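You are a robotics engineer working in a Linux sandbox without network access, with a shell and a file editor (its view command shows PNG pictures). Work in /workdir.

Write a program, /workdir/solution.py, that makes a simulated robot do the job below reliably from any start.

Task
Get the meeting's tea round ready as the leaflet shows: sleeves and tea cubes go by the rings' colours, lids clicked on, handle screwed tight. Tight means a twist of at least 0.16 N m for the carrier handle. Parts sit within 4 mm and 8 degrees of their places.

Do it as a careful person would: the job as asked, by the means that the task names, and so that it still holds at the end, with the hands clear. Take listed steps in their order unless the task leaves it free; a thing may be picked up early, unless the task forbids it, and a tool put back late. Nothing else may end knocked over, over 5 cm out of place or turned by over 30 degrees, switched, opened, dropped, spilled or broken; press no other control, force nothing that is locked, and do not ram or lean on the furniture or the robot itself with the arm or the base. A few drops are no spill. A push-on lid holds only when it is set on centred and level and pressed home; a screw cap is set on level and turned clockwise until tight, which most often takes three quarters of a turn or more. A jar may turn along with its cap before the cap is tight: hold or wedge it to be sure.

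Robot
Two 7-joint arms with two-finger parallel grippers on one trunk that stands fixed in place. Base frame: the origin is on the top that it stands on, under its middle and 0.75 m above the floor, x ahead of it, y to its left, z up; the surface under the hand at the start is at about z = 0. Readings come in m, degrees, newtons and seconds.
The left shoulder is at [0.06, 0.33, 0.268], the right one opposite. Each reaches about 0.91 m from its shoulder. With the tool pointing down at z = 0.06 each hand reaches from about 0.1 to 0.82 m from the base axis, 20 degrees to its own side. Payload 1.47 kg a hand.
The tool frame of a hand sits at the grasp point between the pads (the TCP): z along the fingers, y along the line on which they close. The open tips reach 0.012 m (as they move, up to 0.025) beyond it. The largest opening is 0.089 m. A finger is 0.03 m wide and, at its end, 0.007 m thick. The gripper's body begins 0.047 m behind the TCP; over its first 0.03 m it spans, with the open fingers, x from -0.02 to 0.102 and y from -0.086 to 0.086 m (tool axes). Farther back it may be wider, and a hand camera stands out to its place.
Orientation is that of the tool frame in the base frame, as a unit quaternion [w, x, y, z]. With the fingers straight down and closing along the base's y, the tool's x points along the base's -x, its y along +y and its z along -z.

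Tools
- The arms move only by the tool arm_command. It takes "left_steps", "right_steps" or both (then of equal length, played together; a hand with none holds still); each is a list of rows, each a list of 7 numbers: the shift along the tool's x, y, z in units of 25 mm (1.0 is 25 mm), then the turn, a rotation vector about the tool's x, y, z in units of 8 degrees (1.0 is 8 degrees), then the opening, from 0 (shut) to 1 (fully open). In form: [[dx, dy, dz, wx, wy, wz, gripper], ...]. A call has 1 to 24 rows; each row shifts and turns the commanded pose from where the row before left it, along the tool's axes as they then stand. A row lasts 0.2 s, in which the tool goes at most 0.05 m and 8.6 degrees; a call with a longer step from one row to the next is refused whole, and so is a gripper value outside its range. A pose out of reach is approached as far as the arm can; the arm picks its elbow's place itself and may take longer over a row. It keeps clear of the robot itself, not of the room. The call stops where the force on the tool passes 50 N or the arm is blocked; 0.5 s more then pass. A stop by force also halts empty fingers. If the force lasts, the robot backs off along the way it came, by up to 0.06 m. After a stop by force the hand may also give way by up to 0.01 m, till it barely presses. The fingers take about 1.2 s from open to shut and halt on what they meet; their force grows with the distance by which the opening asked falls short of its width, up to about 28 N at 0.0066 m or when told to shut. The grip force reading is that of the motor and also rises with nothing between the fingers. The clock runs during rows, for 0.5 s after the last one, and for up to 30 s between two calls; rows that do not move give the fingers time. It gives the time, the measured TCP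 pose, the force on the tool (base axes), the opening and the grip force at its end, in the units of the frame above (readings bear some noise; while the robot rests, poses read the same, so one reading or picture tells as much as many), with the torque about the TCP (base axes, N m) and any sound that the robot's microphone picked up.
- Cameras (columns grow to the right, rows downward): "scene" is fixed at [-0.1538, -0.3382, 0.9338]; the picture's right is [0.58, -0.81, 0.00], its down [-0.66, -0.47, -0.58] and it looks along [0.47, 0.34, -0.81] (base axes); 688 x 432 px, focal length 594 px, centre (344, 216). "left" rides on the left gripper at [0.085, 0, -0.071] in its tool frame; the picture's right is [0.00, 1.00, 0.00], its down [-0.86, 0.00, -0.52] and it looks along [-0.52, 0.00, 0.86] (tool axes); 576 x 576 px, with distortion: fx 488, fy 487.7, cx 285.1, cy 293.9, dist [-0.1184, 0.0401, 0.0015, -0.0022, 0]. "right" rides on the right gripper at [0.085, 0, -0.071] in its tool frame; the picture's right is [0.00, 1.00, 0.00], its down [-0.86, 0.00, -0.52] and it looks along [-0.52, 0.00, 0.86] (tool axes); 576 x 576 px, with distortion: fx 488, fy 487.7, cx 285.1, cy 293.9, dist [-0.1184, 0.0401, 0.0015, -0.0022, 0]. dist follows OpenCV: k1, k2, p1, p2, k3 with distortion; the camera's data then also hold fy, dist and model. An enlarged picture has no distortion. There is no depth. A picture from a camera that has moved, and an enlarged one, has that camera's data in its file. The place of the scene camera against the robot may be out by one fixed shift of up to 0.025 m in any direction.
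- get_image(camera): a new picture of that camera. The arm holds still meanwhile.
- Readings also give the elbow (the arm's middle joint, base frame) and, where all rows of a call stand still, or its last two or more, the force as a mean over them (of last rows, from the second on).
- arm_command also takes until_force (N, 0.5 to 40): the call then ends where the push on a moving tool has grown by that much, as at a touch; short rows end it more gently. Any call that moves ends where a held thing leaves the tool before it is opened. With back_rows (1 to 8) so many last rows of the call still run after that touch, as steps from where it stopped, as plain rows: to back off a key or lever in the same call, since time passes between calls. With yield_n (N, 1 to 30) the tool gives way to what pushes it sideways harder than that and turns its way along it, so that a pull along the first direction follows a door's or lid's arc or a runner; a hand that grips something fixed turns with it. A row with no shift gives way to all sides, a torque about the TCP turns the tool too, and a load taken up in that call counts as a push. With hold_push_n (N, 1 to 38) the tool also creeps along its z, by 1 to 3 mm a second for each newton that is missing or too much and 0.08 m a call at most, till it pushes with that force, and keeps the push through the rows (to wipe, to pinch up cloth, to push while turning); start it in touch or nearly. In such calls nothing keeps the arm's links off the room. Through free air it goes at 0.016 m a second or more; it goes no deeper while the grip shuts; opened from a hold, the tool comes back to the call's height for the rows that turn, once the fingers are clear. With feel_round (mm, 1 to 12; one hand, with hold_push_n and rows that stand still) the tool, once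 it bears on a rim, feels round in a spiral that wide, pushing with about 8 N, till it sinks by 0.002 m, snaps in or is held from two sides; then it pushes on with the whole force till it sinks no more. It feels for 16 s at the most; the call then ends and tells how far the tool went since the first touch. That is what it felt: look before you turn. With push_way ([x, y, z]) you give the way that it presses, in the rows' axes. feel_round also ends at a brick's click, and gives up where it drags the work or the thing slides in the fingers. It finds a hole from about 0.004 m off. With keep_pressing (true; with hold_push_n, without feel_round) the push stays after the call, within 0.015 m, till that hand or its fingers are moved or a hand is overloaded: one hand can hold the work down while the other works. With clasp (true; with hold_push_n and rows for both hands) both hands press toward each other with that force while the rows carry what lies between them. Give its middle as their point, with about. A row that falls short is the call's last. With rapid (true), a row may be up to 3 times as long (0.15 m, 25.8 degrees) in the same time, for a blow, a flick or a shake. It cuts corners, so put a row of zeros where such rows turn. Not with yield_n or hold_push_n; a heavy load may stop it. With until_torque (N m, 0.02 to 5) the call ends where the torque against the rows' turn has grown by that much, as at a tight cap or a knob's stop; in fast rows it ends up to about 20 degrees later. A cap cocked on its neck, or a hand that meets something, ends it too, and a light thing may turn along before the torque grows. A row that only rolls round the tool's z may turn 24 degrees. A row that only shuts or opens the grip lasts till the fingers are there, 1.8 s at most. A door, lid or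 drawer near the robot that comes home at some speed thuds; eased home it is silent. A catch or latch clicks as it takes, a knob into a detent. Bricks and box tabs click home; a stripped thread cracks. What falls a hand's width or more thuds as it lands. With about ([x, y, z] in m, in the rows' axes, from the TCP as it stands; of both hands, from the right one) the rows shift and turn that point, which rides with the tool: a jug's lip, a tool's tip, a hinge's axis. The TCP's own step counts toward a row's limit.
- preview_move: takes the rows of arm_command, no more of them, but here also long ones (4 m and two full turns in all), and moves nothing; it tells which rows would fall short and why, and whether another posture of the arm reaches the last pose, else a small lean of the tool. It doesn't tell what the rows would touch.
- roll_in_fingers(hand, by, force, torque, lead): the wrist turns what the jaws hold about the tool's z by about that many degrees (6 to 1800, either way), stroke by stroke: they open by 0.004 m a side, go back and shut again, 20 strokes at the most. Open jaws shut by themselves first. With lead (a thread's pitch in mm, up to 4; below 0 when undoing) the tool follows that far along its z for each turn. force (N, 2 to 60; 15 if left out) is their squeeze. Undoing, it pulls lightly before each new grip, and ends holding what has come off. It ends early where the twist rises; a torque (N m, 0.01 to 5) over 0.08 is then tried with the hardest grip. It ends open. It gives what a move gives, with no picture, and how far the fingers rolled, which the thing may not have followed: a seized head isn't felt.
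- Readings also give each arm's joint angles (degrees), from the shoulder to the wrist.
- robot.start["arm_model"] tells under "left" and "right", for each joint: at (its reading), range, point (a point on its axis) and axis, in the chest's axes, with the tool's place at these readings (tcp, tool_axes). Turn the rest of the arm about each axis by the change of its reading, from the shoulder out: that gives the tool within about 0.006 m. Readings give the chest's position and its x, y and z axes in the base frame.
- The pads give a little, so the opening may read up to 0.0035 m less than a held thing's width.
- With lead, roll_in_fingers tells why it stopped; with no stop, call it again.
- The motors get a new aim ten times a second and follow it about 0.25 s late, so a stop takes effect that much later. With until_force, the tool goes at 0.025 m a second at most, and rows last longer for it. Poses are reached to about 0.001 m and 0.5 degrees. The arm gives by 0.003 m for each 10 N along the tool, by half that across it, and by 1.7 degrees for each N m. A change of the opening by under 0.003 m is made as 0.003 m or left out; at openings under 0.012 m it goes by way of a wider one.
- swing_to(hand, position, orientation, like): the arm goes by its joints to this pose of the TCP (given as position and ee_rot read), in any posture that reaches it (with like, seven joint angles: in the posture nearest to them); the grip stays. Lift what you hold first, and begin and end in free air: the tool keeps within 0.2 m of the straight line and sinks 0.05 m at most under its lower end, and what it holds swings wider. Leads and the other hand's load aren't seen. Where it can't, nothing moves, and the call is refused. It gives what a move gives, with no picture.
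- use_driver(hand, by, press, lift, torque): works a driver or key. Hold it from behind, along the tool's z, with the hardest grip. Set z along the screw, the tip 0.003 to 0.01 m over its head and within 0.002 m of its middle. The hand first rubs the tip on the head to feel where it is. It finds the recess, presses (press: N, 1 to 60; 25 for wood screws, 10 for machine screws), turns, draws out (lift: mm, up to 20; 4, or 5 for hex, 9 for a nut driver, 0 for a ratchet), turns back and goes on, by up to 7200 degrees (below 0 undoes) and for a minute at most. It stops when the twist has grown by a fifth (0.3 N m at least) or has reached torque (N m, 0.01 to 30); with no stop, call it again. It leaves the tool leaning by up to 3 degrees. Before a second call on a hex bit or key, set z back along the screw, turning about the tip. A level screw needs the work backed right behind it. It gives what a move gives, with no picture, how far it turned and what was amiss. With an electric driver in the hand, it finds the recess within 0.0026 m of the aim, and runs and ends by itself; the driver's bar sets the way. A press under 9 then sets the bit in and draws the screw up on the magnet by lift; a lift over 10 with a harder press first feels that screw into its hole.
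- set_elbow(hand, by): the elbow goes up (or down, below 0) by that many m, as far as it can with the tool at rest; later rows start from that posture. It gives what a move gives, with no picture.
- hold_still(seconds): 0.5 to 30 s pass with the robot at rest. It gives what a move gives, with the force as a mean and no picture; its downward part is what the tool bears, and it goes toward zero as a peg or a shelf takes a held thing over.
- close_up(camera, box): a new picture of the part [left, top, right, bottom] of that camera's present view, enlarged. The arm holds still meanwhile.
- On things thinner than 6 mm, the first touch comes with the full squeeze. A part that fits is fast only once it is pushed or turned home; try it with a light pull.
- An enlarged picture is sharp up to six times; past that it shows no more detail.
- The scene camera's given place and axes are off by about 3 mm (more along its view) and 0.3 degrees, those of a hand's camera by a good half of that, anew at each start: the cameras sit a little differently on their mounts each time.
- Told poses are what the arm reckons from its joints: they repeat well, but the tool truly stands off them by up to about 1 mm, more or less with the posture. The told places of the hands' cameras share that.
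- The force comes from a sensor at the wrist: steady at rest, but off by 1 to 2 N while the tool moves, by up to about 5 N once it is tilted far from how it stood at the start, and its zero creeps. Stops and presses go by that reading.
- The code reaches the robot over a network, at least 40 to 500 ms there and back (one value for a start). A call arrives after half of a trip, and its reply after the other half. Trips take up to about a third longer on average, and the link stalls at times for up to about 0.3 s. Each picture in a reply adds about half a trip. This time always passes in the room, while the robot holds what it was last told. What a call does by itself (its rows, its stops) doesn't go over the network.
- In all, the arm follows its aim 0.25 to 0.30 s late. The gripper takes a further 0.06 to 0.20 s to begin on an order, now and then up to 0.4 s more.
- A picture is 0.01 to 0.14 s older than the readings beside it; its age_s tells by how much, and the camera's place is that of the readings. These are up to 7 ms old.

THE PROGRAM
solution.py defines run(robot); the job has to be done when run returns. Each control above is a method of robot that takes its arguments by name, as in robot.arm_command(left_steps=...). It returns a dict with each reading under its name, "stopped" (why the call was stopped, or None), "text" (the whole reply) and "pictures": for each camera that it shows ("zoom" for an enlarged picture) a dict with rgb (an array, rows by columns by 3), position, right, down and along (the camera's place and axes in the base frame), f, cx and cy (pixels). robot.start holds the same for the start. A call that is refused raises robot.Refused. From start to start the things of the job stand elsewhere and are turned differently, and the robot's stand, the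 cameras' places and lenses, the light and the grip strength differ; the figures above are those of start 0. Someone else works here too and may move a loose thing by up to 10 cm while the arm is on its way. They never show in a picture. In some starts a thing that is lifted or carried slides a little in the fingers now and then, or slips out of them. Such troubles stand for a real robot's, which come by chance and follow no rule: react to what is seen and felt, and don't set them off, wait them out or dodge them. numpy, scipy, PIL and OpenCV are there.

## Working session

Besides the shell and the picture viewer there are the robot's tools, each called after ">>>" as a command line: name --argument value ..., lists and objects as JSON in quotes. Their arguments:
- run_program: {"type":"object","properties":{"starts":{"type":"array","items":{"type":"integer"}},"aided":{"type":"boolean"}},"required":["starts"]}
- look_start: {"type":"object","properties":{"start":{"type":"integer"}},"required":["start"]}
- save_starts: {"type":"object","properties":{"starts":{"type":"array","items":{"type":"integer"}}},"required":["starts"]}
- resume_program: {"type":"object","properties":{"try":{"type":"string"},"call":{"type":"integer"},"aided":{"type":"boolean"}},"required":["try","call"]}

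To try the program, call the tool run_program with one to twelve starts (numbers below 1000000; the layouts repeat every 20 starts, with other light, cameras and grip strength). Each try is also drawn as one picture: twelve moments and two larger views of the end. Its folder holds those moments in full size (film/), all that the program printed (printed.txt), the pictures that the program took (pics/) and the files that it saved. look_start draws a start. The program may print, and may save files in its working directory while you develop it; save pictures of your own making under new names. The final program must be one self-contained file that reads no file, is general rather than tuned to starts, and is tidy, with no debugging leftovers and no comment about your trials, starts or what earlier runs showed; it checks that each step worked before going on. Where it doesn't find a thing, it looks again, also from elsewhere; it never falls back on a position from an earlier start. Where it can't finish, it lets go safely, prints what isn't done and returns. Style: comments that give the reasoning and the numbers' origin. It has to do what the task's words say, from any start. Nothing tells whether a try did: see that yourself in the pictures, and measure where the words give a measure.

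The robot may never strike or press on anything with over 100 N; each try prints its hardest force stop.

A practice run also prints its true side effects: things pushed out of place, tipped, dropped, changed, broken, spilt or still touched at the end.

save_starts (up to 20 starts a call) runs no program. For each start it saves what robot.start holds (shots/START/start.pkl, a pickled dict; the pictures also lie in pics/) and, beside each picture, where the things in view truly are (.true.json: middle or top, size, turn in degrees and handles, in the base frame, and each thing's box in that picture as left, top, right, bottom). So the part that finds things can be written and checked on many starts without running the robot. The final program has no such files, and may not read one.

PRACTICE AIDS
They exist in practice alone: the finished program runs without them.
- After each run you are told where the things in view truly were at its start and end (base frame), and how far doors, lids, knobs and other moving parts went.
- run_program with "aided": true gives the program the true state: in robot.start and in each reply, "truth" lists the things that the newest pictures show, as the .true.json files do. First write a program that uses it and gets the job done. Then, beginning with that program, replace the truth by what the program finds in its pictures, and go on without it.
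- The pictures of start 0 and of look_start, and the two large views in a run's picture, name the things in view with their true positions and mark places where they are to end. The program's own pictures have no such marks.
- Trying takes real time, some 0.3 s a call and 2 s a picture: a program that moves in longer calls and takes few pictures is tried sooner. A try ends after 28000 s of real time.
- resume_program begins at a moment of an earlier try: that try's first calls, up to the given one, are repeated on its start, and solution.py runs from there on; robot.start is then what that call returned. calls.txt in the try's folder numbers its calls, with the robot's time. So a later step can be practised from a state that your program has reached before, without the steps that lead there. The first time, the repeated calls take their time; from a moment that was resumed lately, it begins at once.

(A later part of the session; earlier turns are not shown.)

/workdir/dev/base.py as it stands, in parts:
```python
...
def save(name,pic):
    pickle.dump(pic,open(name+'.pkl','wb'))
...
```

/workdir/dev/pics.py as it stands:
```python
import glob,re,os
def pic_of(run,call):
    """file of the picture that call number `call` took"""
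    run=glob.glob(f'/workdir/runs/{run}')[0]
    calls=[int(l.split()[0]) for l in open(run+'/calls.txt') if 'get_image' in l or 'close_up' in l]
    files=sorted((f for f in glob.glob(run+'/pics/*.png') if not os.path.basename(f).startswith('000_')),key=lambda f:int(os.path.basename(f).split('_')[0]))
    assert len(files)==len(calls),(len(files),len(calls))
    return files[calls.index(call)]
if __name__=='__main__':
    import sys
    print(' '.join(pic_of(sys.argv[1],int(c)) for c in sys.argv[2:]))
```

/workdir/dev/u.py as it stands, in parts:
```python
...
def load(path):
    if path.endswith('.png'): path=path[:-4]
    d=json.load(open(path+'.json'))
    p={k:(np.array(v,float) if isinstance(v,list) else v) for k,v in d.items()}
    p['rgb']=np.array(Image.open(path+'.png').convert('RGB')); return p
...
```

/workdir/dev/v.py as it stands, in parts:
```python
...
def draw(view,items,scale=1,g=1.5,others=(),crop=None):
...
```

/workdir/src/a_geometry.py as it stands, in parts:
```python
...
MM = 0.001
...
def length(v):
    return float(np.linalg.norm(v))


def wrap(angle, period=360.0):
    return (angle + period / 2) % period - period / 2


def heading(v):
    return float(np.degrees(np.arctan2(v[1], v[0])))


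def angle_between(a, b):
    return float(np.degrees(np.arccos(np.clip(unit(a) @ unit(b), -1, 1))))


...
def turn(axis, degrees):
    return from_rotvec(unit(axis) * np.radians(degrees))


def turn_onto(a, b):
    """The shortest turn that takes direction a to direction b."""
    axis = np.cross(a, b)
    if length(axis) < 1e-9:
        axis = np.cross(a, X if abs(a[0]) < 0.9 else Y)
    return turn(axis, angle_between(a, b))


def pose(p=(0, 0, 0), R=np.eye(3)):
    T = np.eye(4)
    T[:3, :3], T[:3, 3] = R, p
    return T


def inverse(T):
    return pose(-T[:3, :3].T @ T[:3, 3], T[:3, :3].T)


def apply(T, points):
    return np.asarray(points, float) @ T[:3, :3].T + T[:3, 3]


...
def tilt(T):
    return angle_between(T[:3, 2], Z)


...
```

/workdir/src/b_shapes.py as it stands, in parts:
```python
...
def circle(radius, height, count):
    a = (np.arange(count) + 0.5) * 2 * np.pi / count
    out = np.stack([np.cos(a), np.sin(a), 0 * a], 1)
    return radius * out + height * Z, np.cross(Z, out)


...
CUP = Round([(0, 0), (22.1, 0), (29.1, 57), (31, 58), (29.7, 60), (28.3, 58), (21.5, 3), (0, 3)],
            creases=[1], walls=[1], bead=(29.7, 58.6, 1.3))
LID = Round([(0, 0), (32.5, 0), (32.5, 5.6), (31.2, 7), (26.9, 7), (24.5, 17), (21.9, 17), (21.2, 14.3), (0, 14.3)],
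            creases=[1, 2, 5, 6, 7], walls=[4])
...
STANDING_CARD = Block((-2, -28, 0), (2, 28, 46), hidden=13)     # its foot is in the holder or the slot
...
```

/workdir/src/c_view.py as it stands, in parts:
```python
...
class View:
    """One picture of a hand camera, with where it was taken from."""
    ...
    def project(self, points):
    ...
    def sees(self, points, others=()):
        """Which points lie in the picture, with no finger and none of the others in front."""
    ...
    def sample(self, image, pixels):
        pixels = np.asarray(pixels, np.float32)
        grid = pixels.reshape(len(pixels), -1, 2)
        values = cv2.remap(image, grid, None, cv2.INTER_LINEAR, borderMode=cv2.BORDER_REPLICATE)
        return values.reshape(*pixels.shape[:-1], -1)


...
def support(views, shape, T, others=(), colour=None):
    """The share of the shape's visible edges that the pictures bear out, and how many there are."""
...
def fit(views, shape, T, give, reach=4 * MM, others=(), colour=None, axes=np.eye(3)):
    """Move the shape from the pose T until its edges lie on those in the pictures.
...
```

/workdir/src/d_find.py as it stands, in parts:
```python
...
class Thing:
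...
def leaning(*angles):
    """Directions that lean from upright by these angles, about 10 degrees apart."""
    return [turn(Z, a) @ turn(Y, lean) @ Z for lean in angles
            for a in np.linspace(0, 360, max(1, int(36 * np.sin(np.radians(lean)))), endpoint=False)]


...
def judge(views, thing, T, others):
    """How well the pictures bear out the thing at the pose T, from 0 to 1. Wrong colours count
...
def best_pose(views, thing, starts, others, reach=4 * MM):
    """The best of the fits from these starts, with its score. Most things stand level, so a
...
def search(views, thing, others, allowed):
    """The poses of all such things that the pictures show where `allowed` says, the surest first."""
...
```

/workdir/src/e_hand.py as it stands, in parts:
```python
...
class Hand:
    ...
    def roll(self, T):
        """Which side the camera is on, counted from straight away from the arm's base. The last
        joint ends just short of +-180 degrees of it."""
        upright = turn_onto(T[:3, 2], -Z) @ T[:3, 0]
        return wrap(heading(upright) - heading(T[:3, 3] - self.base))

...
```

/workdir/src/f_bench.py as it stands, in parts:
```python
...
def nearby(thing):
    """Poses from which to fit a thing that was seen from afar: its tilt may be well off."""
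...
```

View /workdir/dev/v.png

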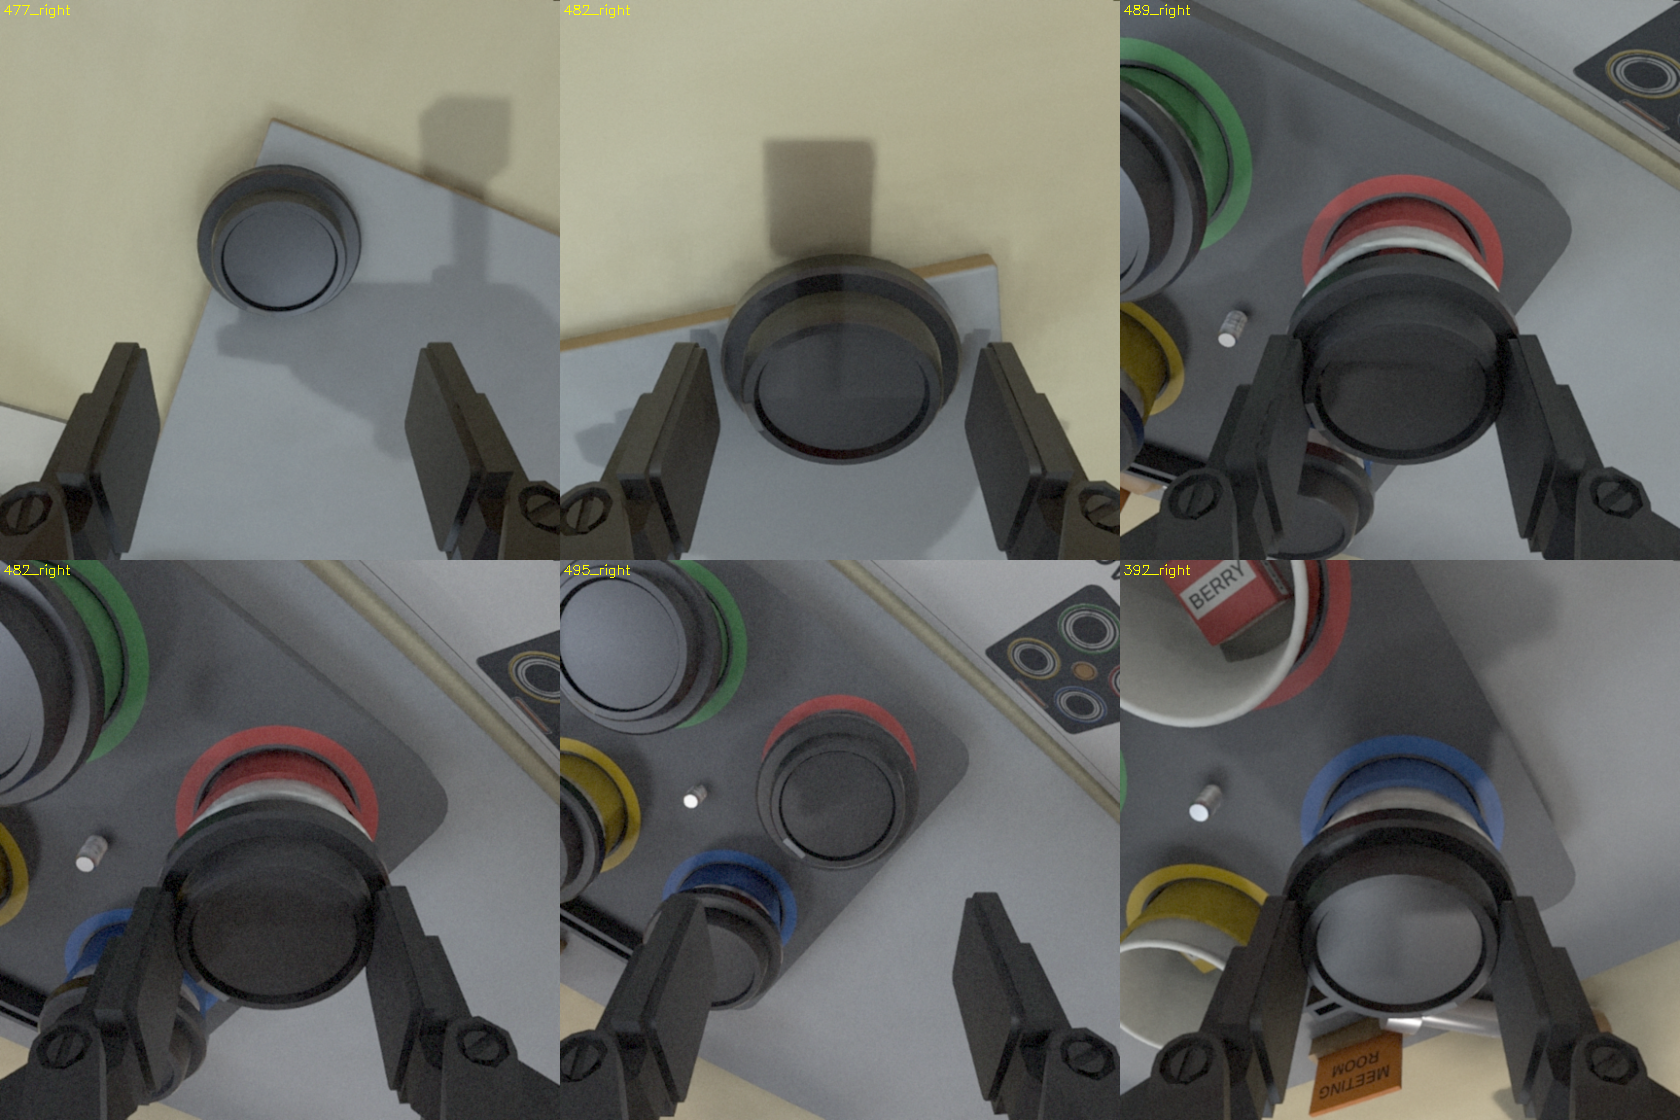

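```bash
cd /workdir
cat > dev/lk.py <<'EOF'
# helpers to load the looks of a traced run
exec(open('/workdir/dev/v.py').read())
from pics import pic_of
import re,os
def looks(run):
    run=glob.glob(f'/workdir/runs/{run}')[0]; out={}
    with open(run+'/looks.pkl','rb') as f:
        while True:
            try: d=pickle.load(f)
            except EOFError: break
            out[d['call']]=d
    return out
def get_view(run,call,L=None):
    d=(L or looks(run))[call]
    return View(load(pic_of(run,call)),d['T'],d['opening'],d['mount'],d['gains']),d['truth']
def lines(run,pat):
    return [l for l in open(glob.glob(f'/workdir/runs/{run}')[0]+'/trace.txt') if re.search(pat,l)]
def at(l): return np.array(json.loads(re.search(r'@(\[.*?\])',l).group(1)))/1000
def call_of(l): return int(re.search(r'#(\d+)',l).group(1))
EOF
cat > dev/f1.py <<'EOF'
exec(open('/workdir/dev/lk.py').read())
rows=[];data=[]
for run in ['015_start0','015_start1','015_start4','015_start7']:
    L=looks(run)
    for l in lines(run,r'(inspect|load)#\d+ lid'):
        if 'err' not in l: continue
        v,tr=get_view(run,call_of(l),L); m=at(l)
        u=min((u for u in tr if 'lid' in u['name']),key=lambda u:length(np.array(u['centre'])-m))
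        th=Thing('lid',None); th.T=pose(m-LID.middle)
        sc,T=best_pose([v],th,nearby(th),[],4*MM)
        T=T@pose(R=turn(Z,u['yaw']-90-heading(T[:3,0])))
        data.append((run,call_of(l),T,'load' in l))
        a=np.radians(np.arange(-180,180,1.0)); r=np.arange(19,28,0.4)*MM
        P=np.stack([r[:,None]*np.cos(a),r[:,None]*np.sin(a),17*MM+0*r[:,None]*a],-1).reshape(-1,3)
        im=v.sample(v.raw.astype(np.float32),v.project(apply(T,P))).reshape(len(r),len(a),3)
        im=np.clip(im/np.percentile(im,90)*200,0,255).astype(np.uint8).copy()
        cv2.putText(im,f"{run[-1]}:{call_of(l)}",(0,10),0,0.35,(255,255,0),1)
        rows.append(np.pad(im,((0,2),(0,6),(0,0))))
pickle.dump(data,open('/workdir/dev/lids.pkl','wb'))
while len(rows)%3: rows.append(rows[0]*0)
n=len(rows)//3
Image.fromarray(cv2.resize(np.hstack([np.vstack(rows[i*n:(i+1)*n]) for i in range(3)]),None,fx=1.6,fy=2.0)).save('/workdir/dev/v.png')
EOF
python3 dev/f1.py
```

```text
(no output)
```

View /workdir/dev/v.png

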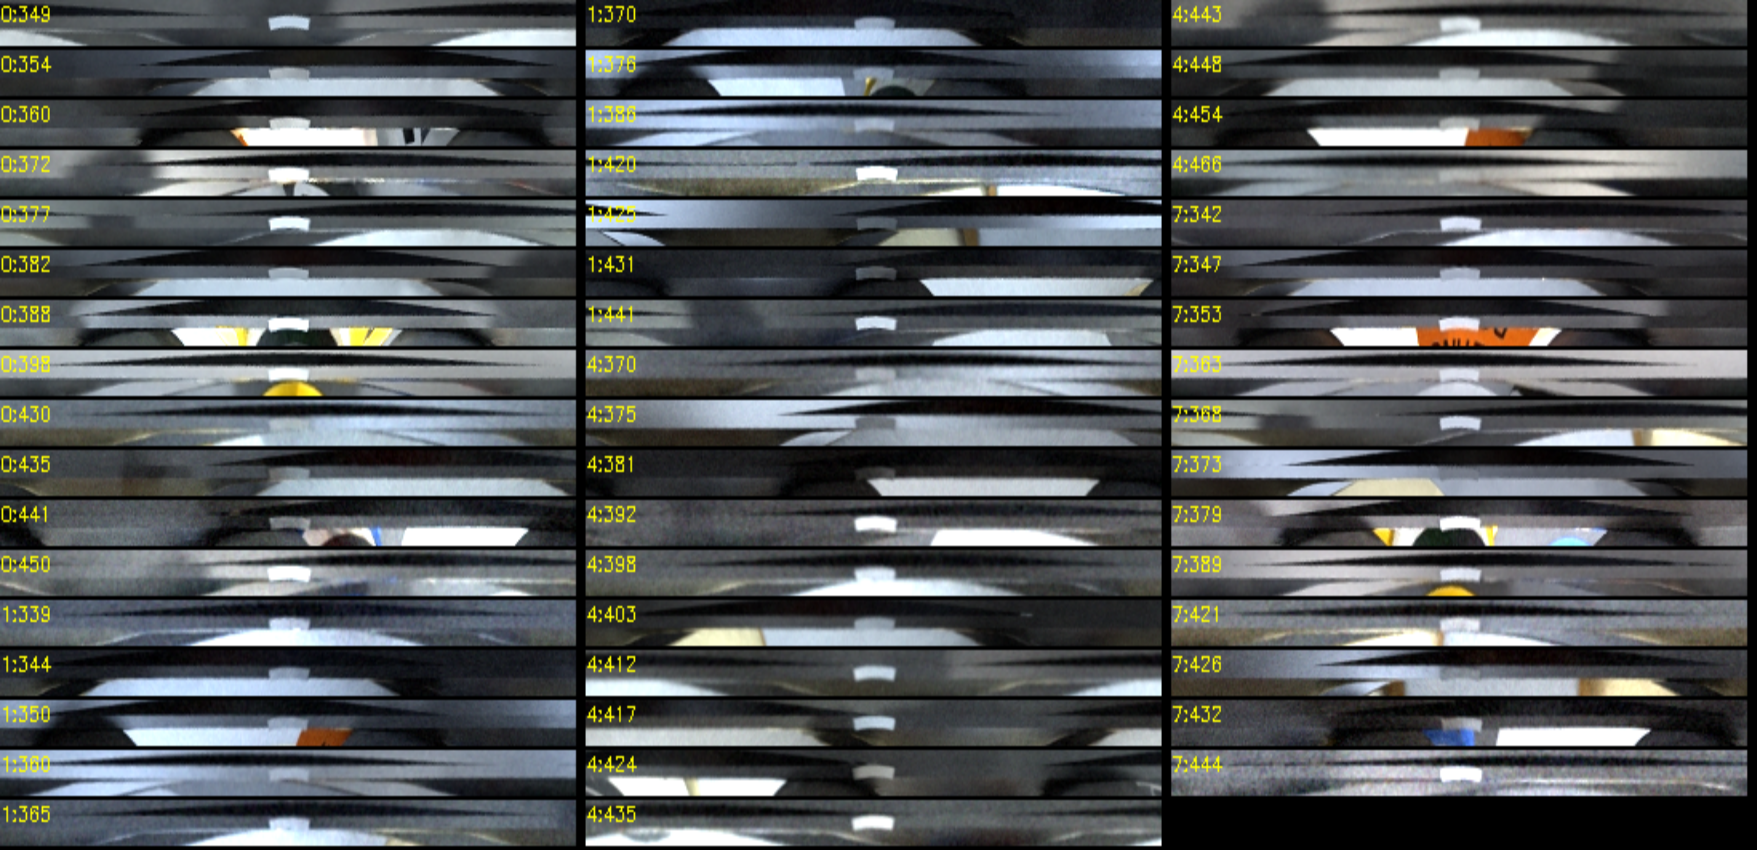

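```bash
cd /workdir && cat > dev/f2.py <<'EOF'
exec(open('/workdir/dev/lk.py').read())
def marks(view,T):
    ring=apply(T,circle(23.2*MM,17*MM,120)[0])
    level=np.log(view.sample(view.rgb,view.project(ring)).mean(1)+5)
    def mean(*ks): return np.mean([np.roll(level,-k) for k in ks],0)
    return np.minimum(mean(-3,-2,-1)-mean(-7,-6,-5),mean(1,2,3)-mean(5,6,7))*view.sees(ring)
Ls={}
for run,call,T,ld in pickle.load(open('/workdir/dev/lids.pkl','rb')):
    L=Ls.setdefault(run,looks(run)); v,_=get_view(run,call,L)
    m=marks(v,T); k=int(np.argmax(m)); other=max(m[j] for j in range(120) if abs(wrap(3*(j-k)))>20)
    w=np.maximum(np.roll(m,6-k)[:13]-m[k]/2,0); c=(w@np.arange(-6,7))/w.sum()
    print(run[-1],call,'load' if ld else '    ',f"{wrap(3*(k+.5)):6.1f} {wrap(3*(k+c+.5)):6.1f} top {m[k]:.3f} other {other:.3f}")
EOF
python3 dev/f2.py | column -c 200
```

```text
bash: column: command not found
Exception ignored on flushing sys.stdout:
BrokenPipeError: [Errno 32] Broken pipe
```

```bash
cd /workdir && python3 dev/f2.py | paste - - 
```

```text
0 349         1.5    0.5 top 0.995 other 0.040	0 354        -1.5   -0.4 top 0.438 other 0.060
0 360 load    1.5    0.3 top 0.725 other 0.043	0 372         1.5    0.1 top 0.461 other 0.085
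0 377         1.5    0.5 top 0.939 other 0.025	0 382        -1.5   -0.3 top 0.596 other 0.090
0 388 load   -1.5   -0.0 top 0.605 other 0.160	0 398         1.5    0.0 top 0.247 other 0.003
0 430        52.5   52.9 top 0.028 other 0.021	0 435         1.5    1.5 top 0.437 other 0.094
0 441 load    1.5    2.4 top 0.276 other 0.061	0 450        -1.5   -0.2 top 0.567 other 0.053
1 339        -1.5   -0.3 top 0.783 other 0.036	1 344         1.5    0.1 top 0.917 other 0.115
1 350 load   -1.5   -0.9 top 0.542 other 0.112	1 360         1.5    0.6 top 0.206 other 0.035
1 365        -1.5   -0.1 top 0.849 other 0.044	1 370        -1.5   -0.0 top 1.039 other 0.144
1 376 load   -1.5   -0.0 top 0.379 other 0.101	1 386         1.5    1.2 top 0.180 other 0.033
1 420         1.5    1.5 top 0.890 other 0.042	1 425         1.5    1.8 top 0.390 other 0.022
1 431 load    1.5    0.5 top 0.832 other 0.075	1 441         1.5    1.2 top 0.963 other 0.063
4 370        -1.5   -1.5 top 0.257 other 0.029	4 375        25.5   27.3 top 0.053 other 0.012
4 381 load    1.5    1.5 top 0.679 other 0.093	4 392         1.5    1.1 top 0.988 other 0.042
4 398         1.5    0.2 top 0.866 other 0.028	4 403        -1.5   -0.1 top 0.740 other 0.058
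4 412        -1.5   -0.3 top 0.825 other 0.033	4 417         1.5    0.2 top 1.011 other 0.106
4 424 load    1.5    0.7 top 0.945 other 0.134	4 435        -1.5   -0.8 top 0.925 other 0.061
4 443         1.5    0.2 top 0.428 other 0.077	4 448        -1.5   -0.5 top 0.529 other 0.062
4 454 load   -1.5   -0.9 top 0.427 other 0.095	4 466        -7.5   -6.6 top 0.049 other 0.039
7 342         1.5    0.4 top 0.917 other 0.022	7 347         1.5    0.3 top 0.647 other 0.054
7 353 load   -1.5   -0.5 top 0.655 other 0.089	7 363        -1.5   -0.7 top 0.222 other 0.013
7 368         1.5    0.5 top 0.853 other 0.072	7 373       109.5  108.9 top 0.038 other 0.018
7 379 load    1.5    0.5 top 0.640 other 0.071	7 389         1.5    1.2 top 0.327 other 0.018
7 421        -1.5   -0.9 top 0.340 other 0.040	7 426       -43.5  -43.2 top 0.065 other 0.048
7 432 load    1.5    2.0 top 0.756 other 0.078	7 444        -1.5   -0.2 top 0.646 other 0.032
```

```bash
cd /workdir && cat > dev/f3.py <<'EOF'
exec(open('/workdir/dev/lk.py').read())
ims=[]
for run,call in [('015_start7',432),('015_start4',352),('015_start7',379)]:
    v,tr=get_view(run,call); l=lines(run,f'load#{call} ')[0]; m=at(l)
    print(l,[ (u['centre'],u['tilt'],u['yaw']) for u in tr if 'lid' in u['name'] and length(np.array(u['centre'])-m)<.02], 'tool',v.tool[:3,3],angle_between(v.tool[:3,2],-Z))
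    res=[]
    for up in leaning(0,5,10):
      for dz in (0,.003):
        T=fit([v],LID,pose(m-LID.middle+dz*Z,turn_onto(Z,up)),(5,5,5,10,10,1),4*MM)
        res.append((support([v],LID,T)[0],T))
    res.sort(key=lambda r:-r[0])
    for s,T in res[:3]+res[-2:]:
        S=inverse(v.tool)@T
        print(f"   {s:.2f}",apply(T,LID.middle)*1000,f"tilt {tilt(T):.1f}",'in tool',apply(S,LID.middle)*1000,np.degrees(S[:2,2]))
    ims.append(draw(v,[(LID,res[0][1])],2,1.9,crop=(m,.05)))
h=min(i.shape[0] for i in ims); Image.fromarray(np.hstack([i[:h] for i in ims])).save('dev/v.png')
EOF
python3 dev/f3.py
```

```text
 778   load#432 lid 0.84 @[430,3,90] t7 err[1.5,1.3,-0.1] tt1 yaw8 w 51.2 moved [0.9, 0.1, 2.3]
 [([0.429, 0.002, 0.09], 1, -98.0)] tool [0.4282 0.0016 0.1138] 0.34366901510055947
   0.98 [429.1226   2.1955  89.8088] tilt 0.7 in tool [ 1.2291  0.1513 23.9844] [-0.3529  0.6115]
   0.97 [429.1132   2.1951  89.7985] tilt 0.7 in tool [ 1.2215  0.1458 23.9948] [-0.3436  0.6134]
   0.89 [431.2249   3.4239  91.1432] tilt 4.4 in tool [ 3.6327  0.4869 22.6357] [2.5374 3.2732]
   0.77 [430.1727   2.5785  92.3471] tilt 8.5 in tool [ 2.2762  0.4963 21.4394] [5.9108 5.6276]
   0.71 [430.652    4.6385  92.6647] tilt 9.6 in tool [ 3.927  -0.8244 21.1151] [8.9775 2.2033]
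 519   load#352 lid 0.83 @[335,-49,89] t6 w 51.3 moved [0.9, -0.2, 2.9]
 [] tool [ 0.3328 -0.0481  0.113 ] 1.0377995689079855
   0.98 [333.2315 -48.0212  88.7851] tilt 1.2 in tool [ 0.3977  0.1366 24.2152] [ 0.69   -0.1466]
   0.97 [333.1896 -48.0187  88.7434] tilt 1.3 in tool [ 0.361   0.1575 24.2567] [ 0.7657 -0.0557]
   0.97 [333.1995 -48.0222  88.7554] tilt 1.3 in tool [ 0.3712  0.1549 24.2447] [ 0.755  -0.0561]
   0.67 [334.885  -48.3766  91.2856] tilt 11.4 in tool [ 1.9802 -0.4842 21.7206] [  0.6792 -12.304 ]
   0.66 [333.6338 -48.7683  89.5142] tilt 10.3 in tool [ 1.1328  0.5433 23.4765] [4.6119 8.0175]
 680   load#379 lid 0.97 @[431,99,93] t1 err[0.9,-0.1,-0.5] tt1 yaw1 w 52.4 moved [0.1, 0.4, 0.2]
 [([0.43, 0.099, 0.093], 1, -91.0)] tool [0.4311 0.0992 0.1142] 0.617131665612746
   0.97 [430.8763  98.8768  92.5073] tilt 0.8 in tool [-0.5391  0.2921 21.6876] [-0.1703 -0.2476]
   0.97 [430.8774  98.8776  92.5095] tilt 0.8 in tool [-0.5378  0.2917 21.6854] [-0.1722 -0.2373]
   0.97 [430.878   98.8778  92.5106] tilt 0.8 in tool [-0.5371  0.2917 21.6844] [-0.1737 -0.2375]
   0.65 [428.5587  98.933   95.0505] tilt 9.1 in tool [-2.7029 -0.473  19.1233] [-8.0511 -2.8098]
   0.60 [428.4745  99.1949  93.6245] tilt 2.4 in tool [-2.7184 -0.7446 20.5499] [ 1.8651 -2.1519]
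```

View /workdir/dev/v.png

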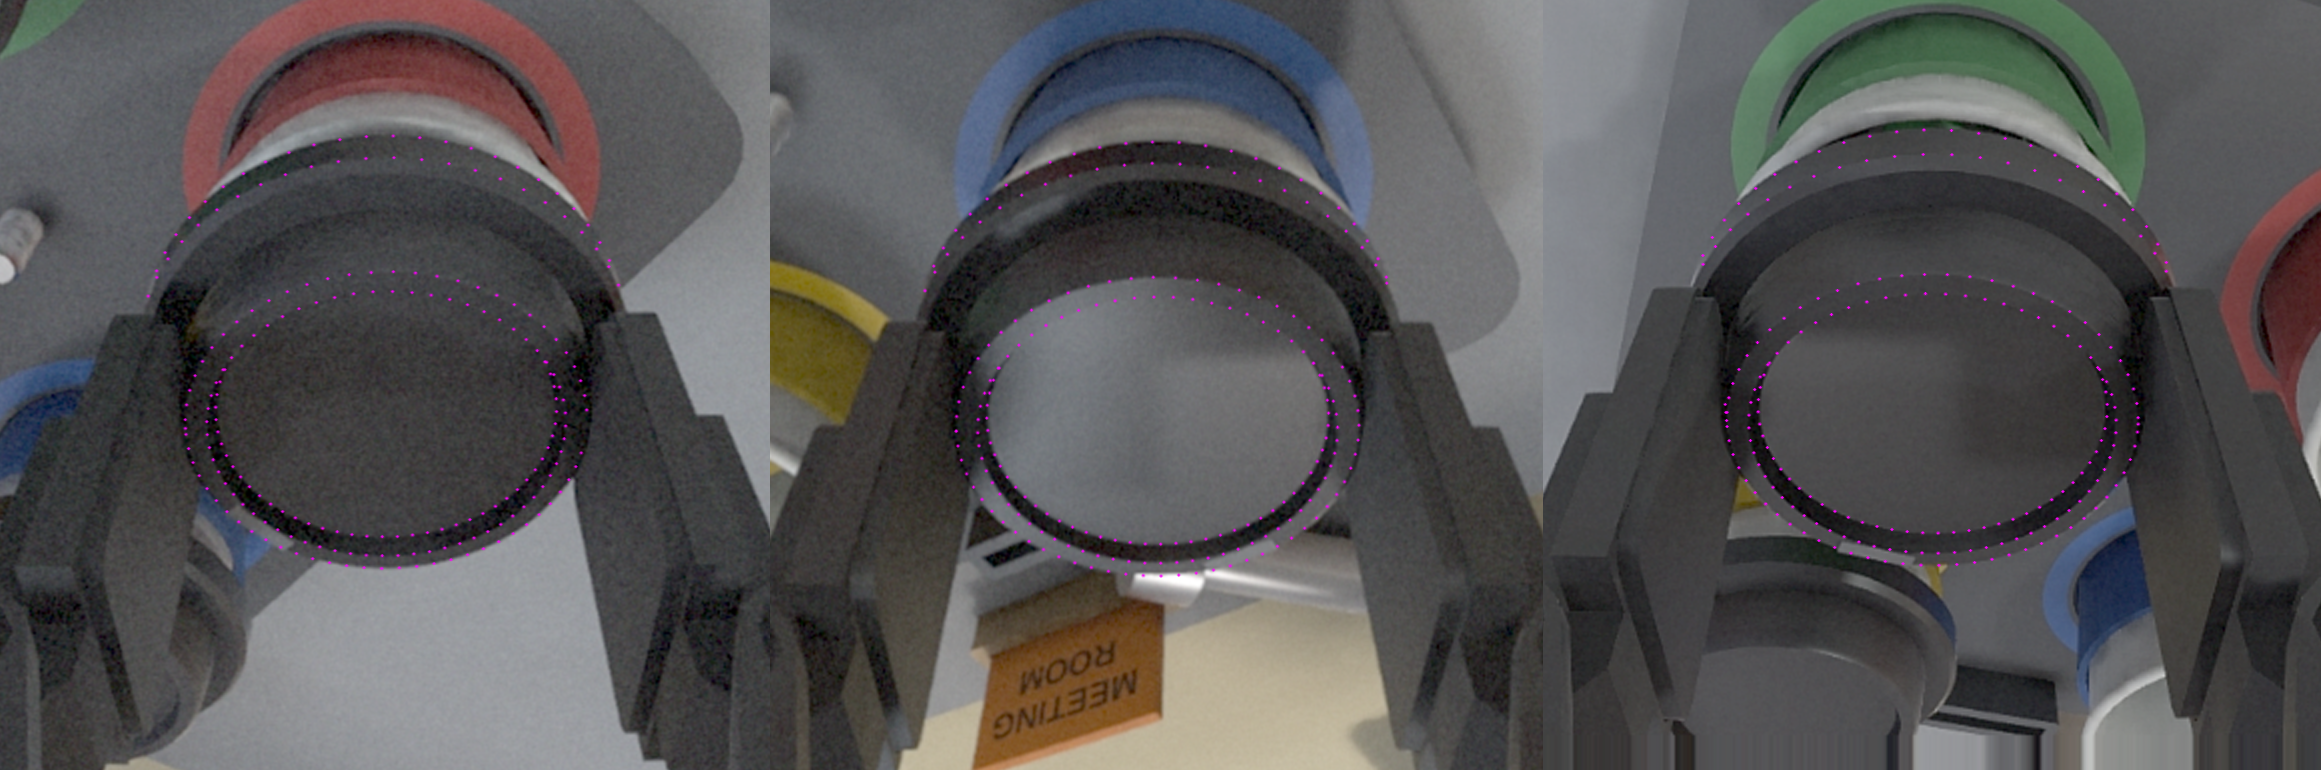

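```bash
cd /workdir && cat > dev/f4.py <<'EOF'
exec(open('/workdir/dev/lk.py').read())
ims=[]
for run,call,p in [('015_start1',147,(.2227,.1491)),('015_start4',443,(.2216,.05))]:
    v,tr=get_view(run,call); th=Thing('card','orange'); th.T=pose((*p,.008))
    print(judge([v],th,th.T,[]),support([v],th.outline,th.T,[],'orange'),v.eye)
    ims.append(draw(v,[(STANDING_CARD,th.T)],1,1.5))
v,tr=get_view('015_start0',493); ims.append(draw(v,[],1,1.5))
Image.fromarray(np.hstack(ims)).save('dev/v.png')
EOF
python3 dev/f4.py
```

```text
0.0 (np.float64(0.75), 16) [0.4228 0.4338 0.2172]
0.0 (np.float64(0.7058823529411765), 17) [0.3971 0.2328 0.1839]
```

View /workdir/dev/v.png

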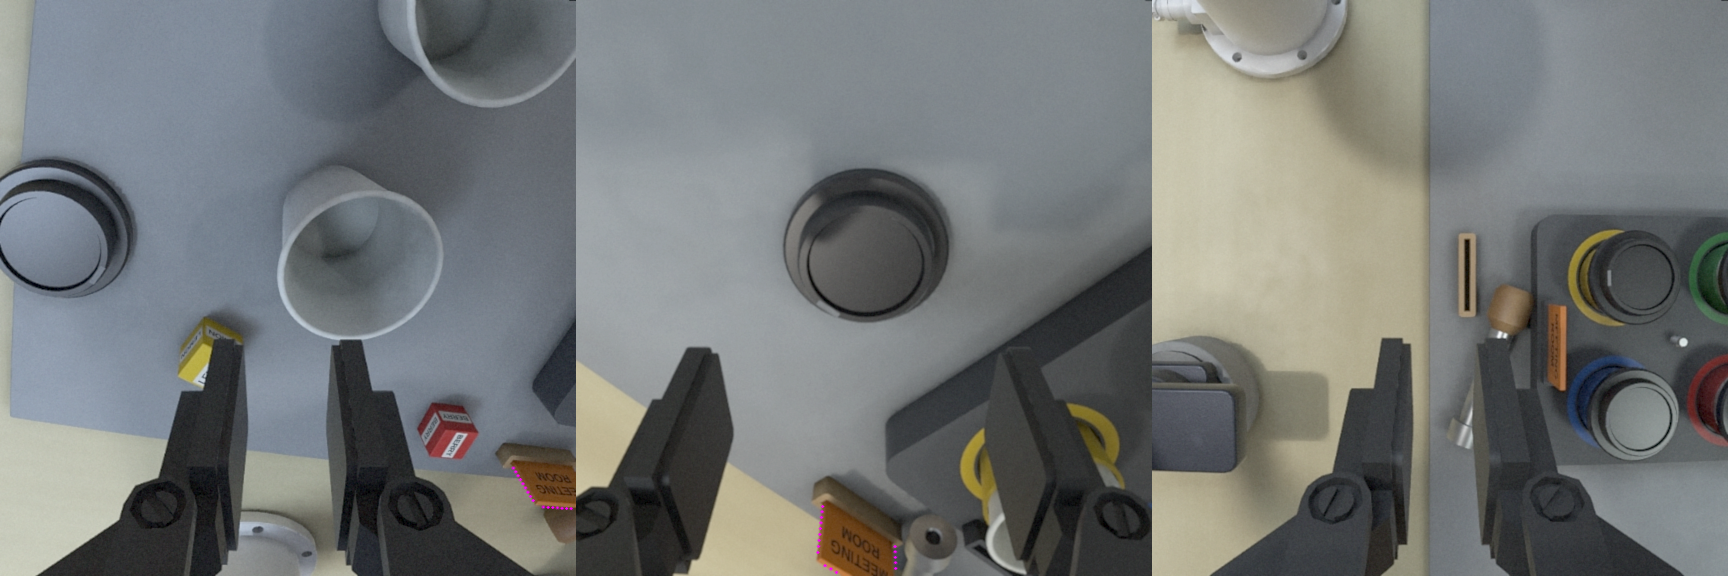

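```bash
cd /workdir && grep -n "roll_in" runs/015_start7/calls.txt | cut -c1-600; ls runs/015_start7; tail -5 runs/015_start7/calls.txt | cut -c1-300
```

```text
484:484 948.5 s roll_in_fingers
485:485 971.6 s roll_in_fingers
calls.txt
film
film.png
looks.pkl
pics
printed.txt
solution.py
states
trace.txt
487 974.8 s arm_command
488 976.4 s hold_still
489 976.9 s get_image
490 978.6 s arm_command
491 981.1 s swing_to
```

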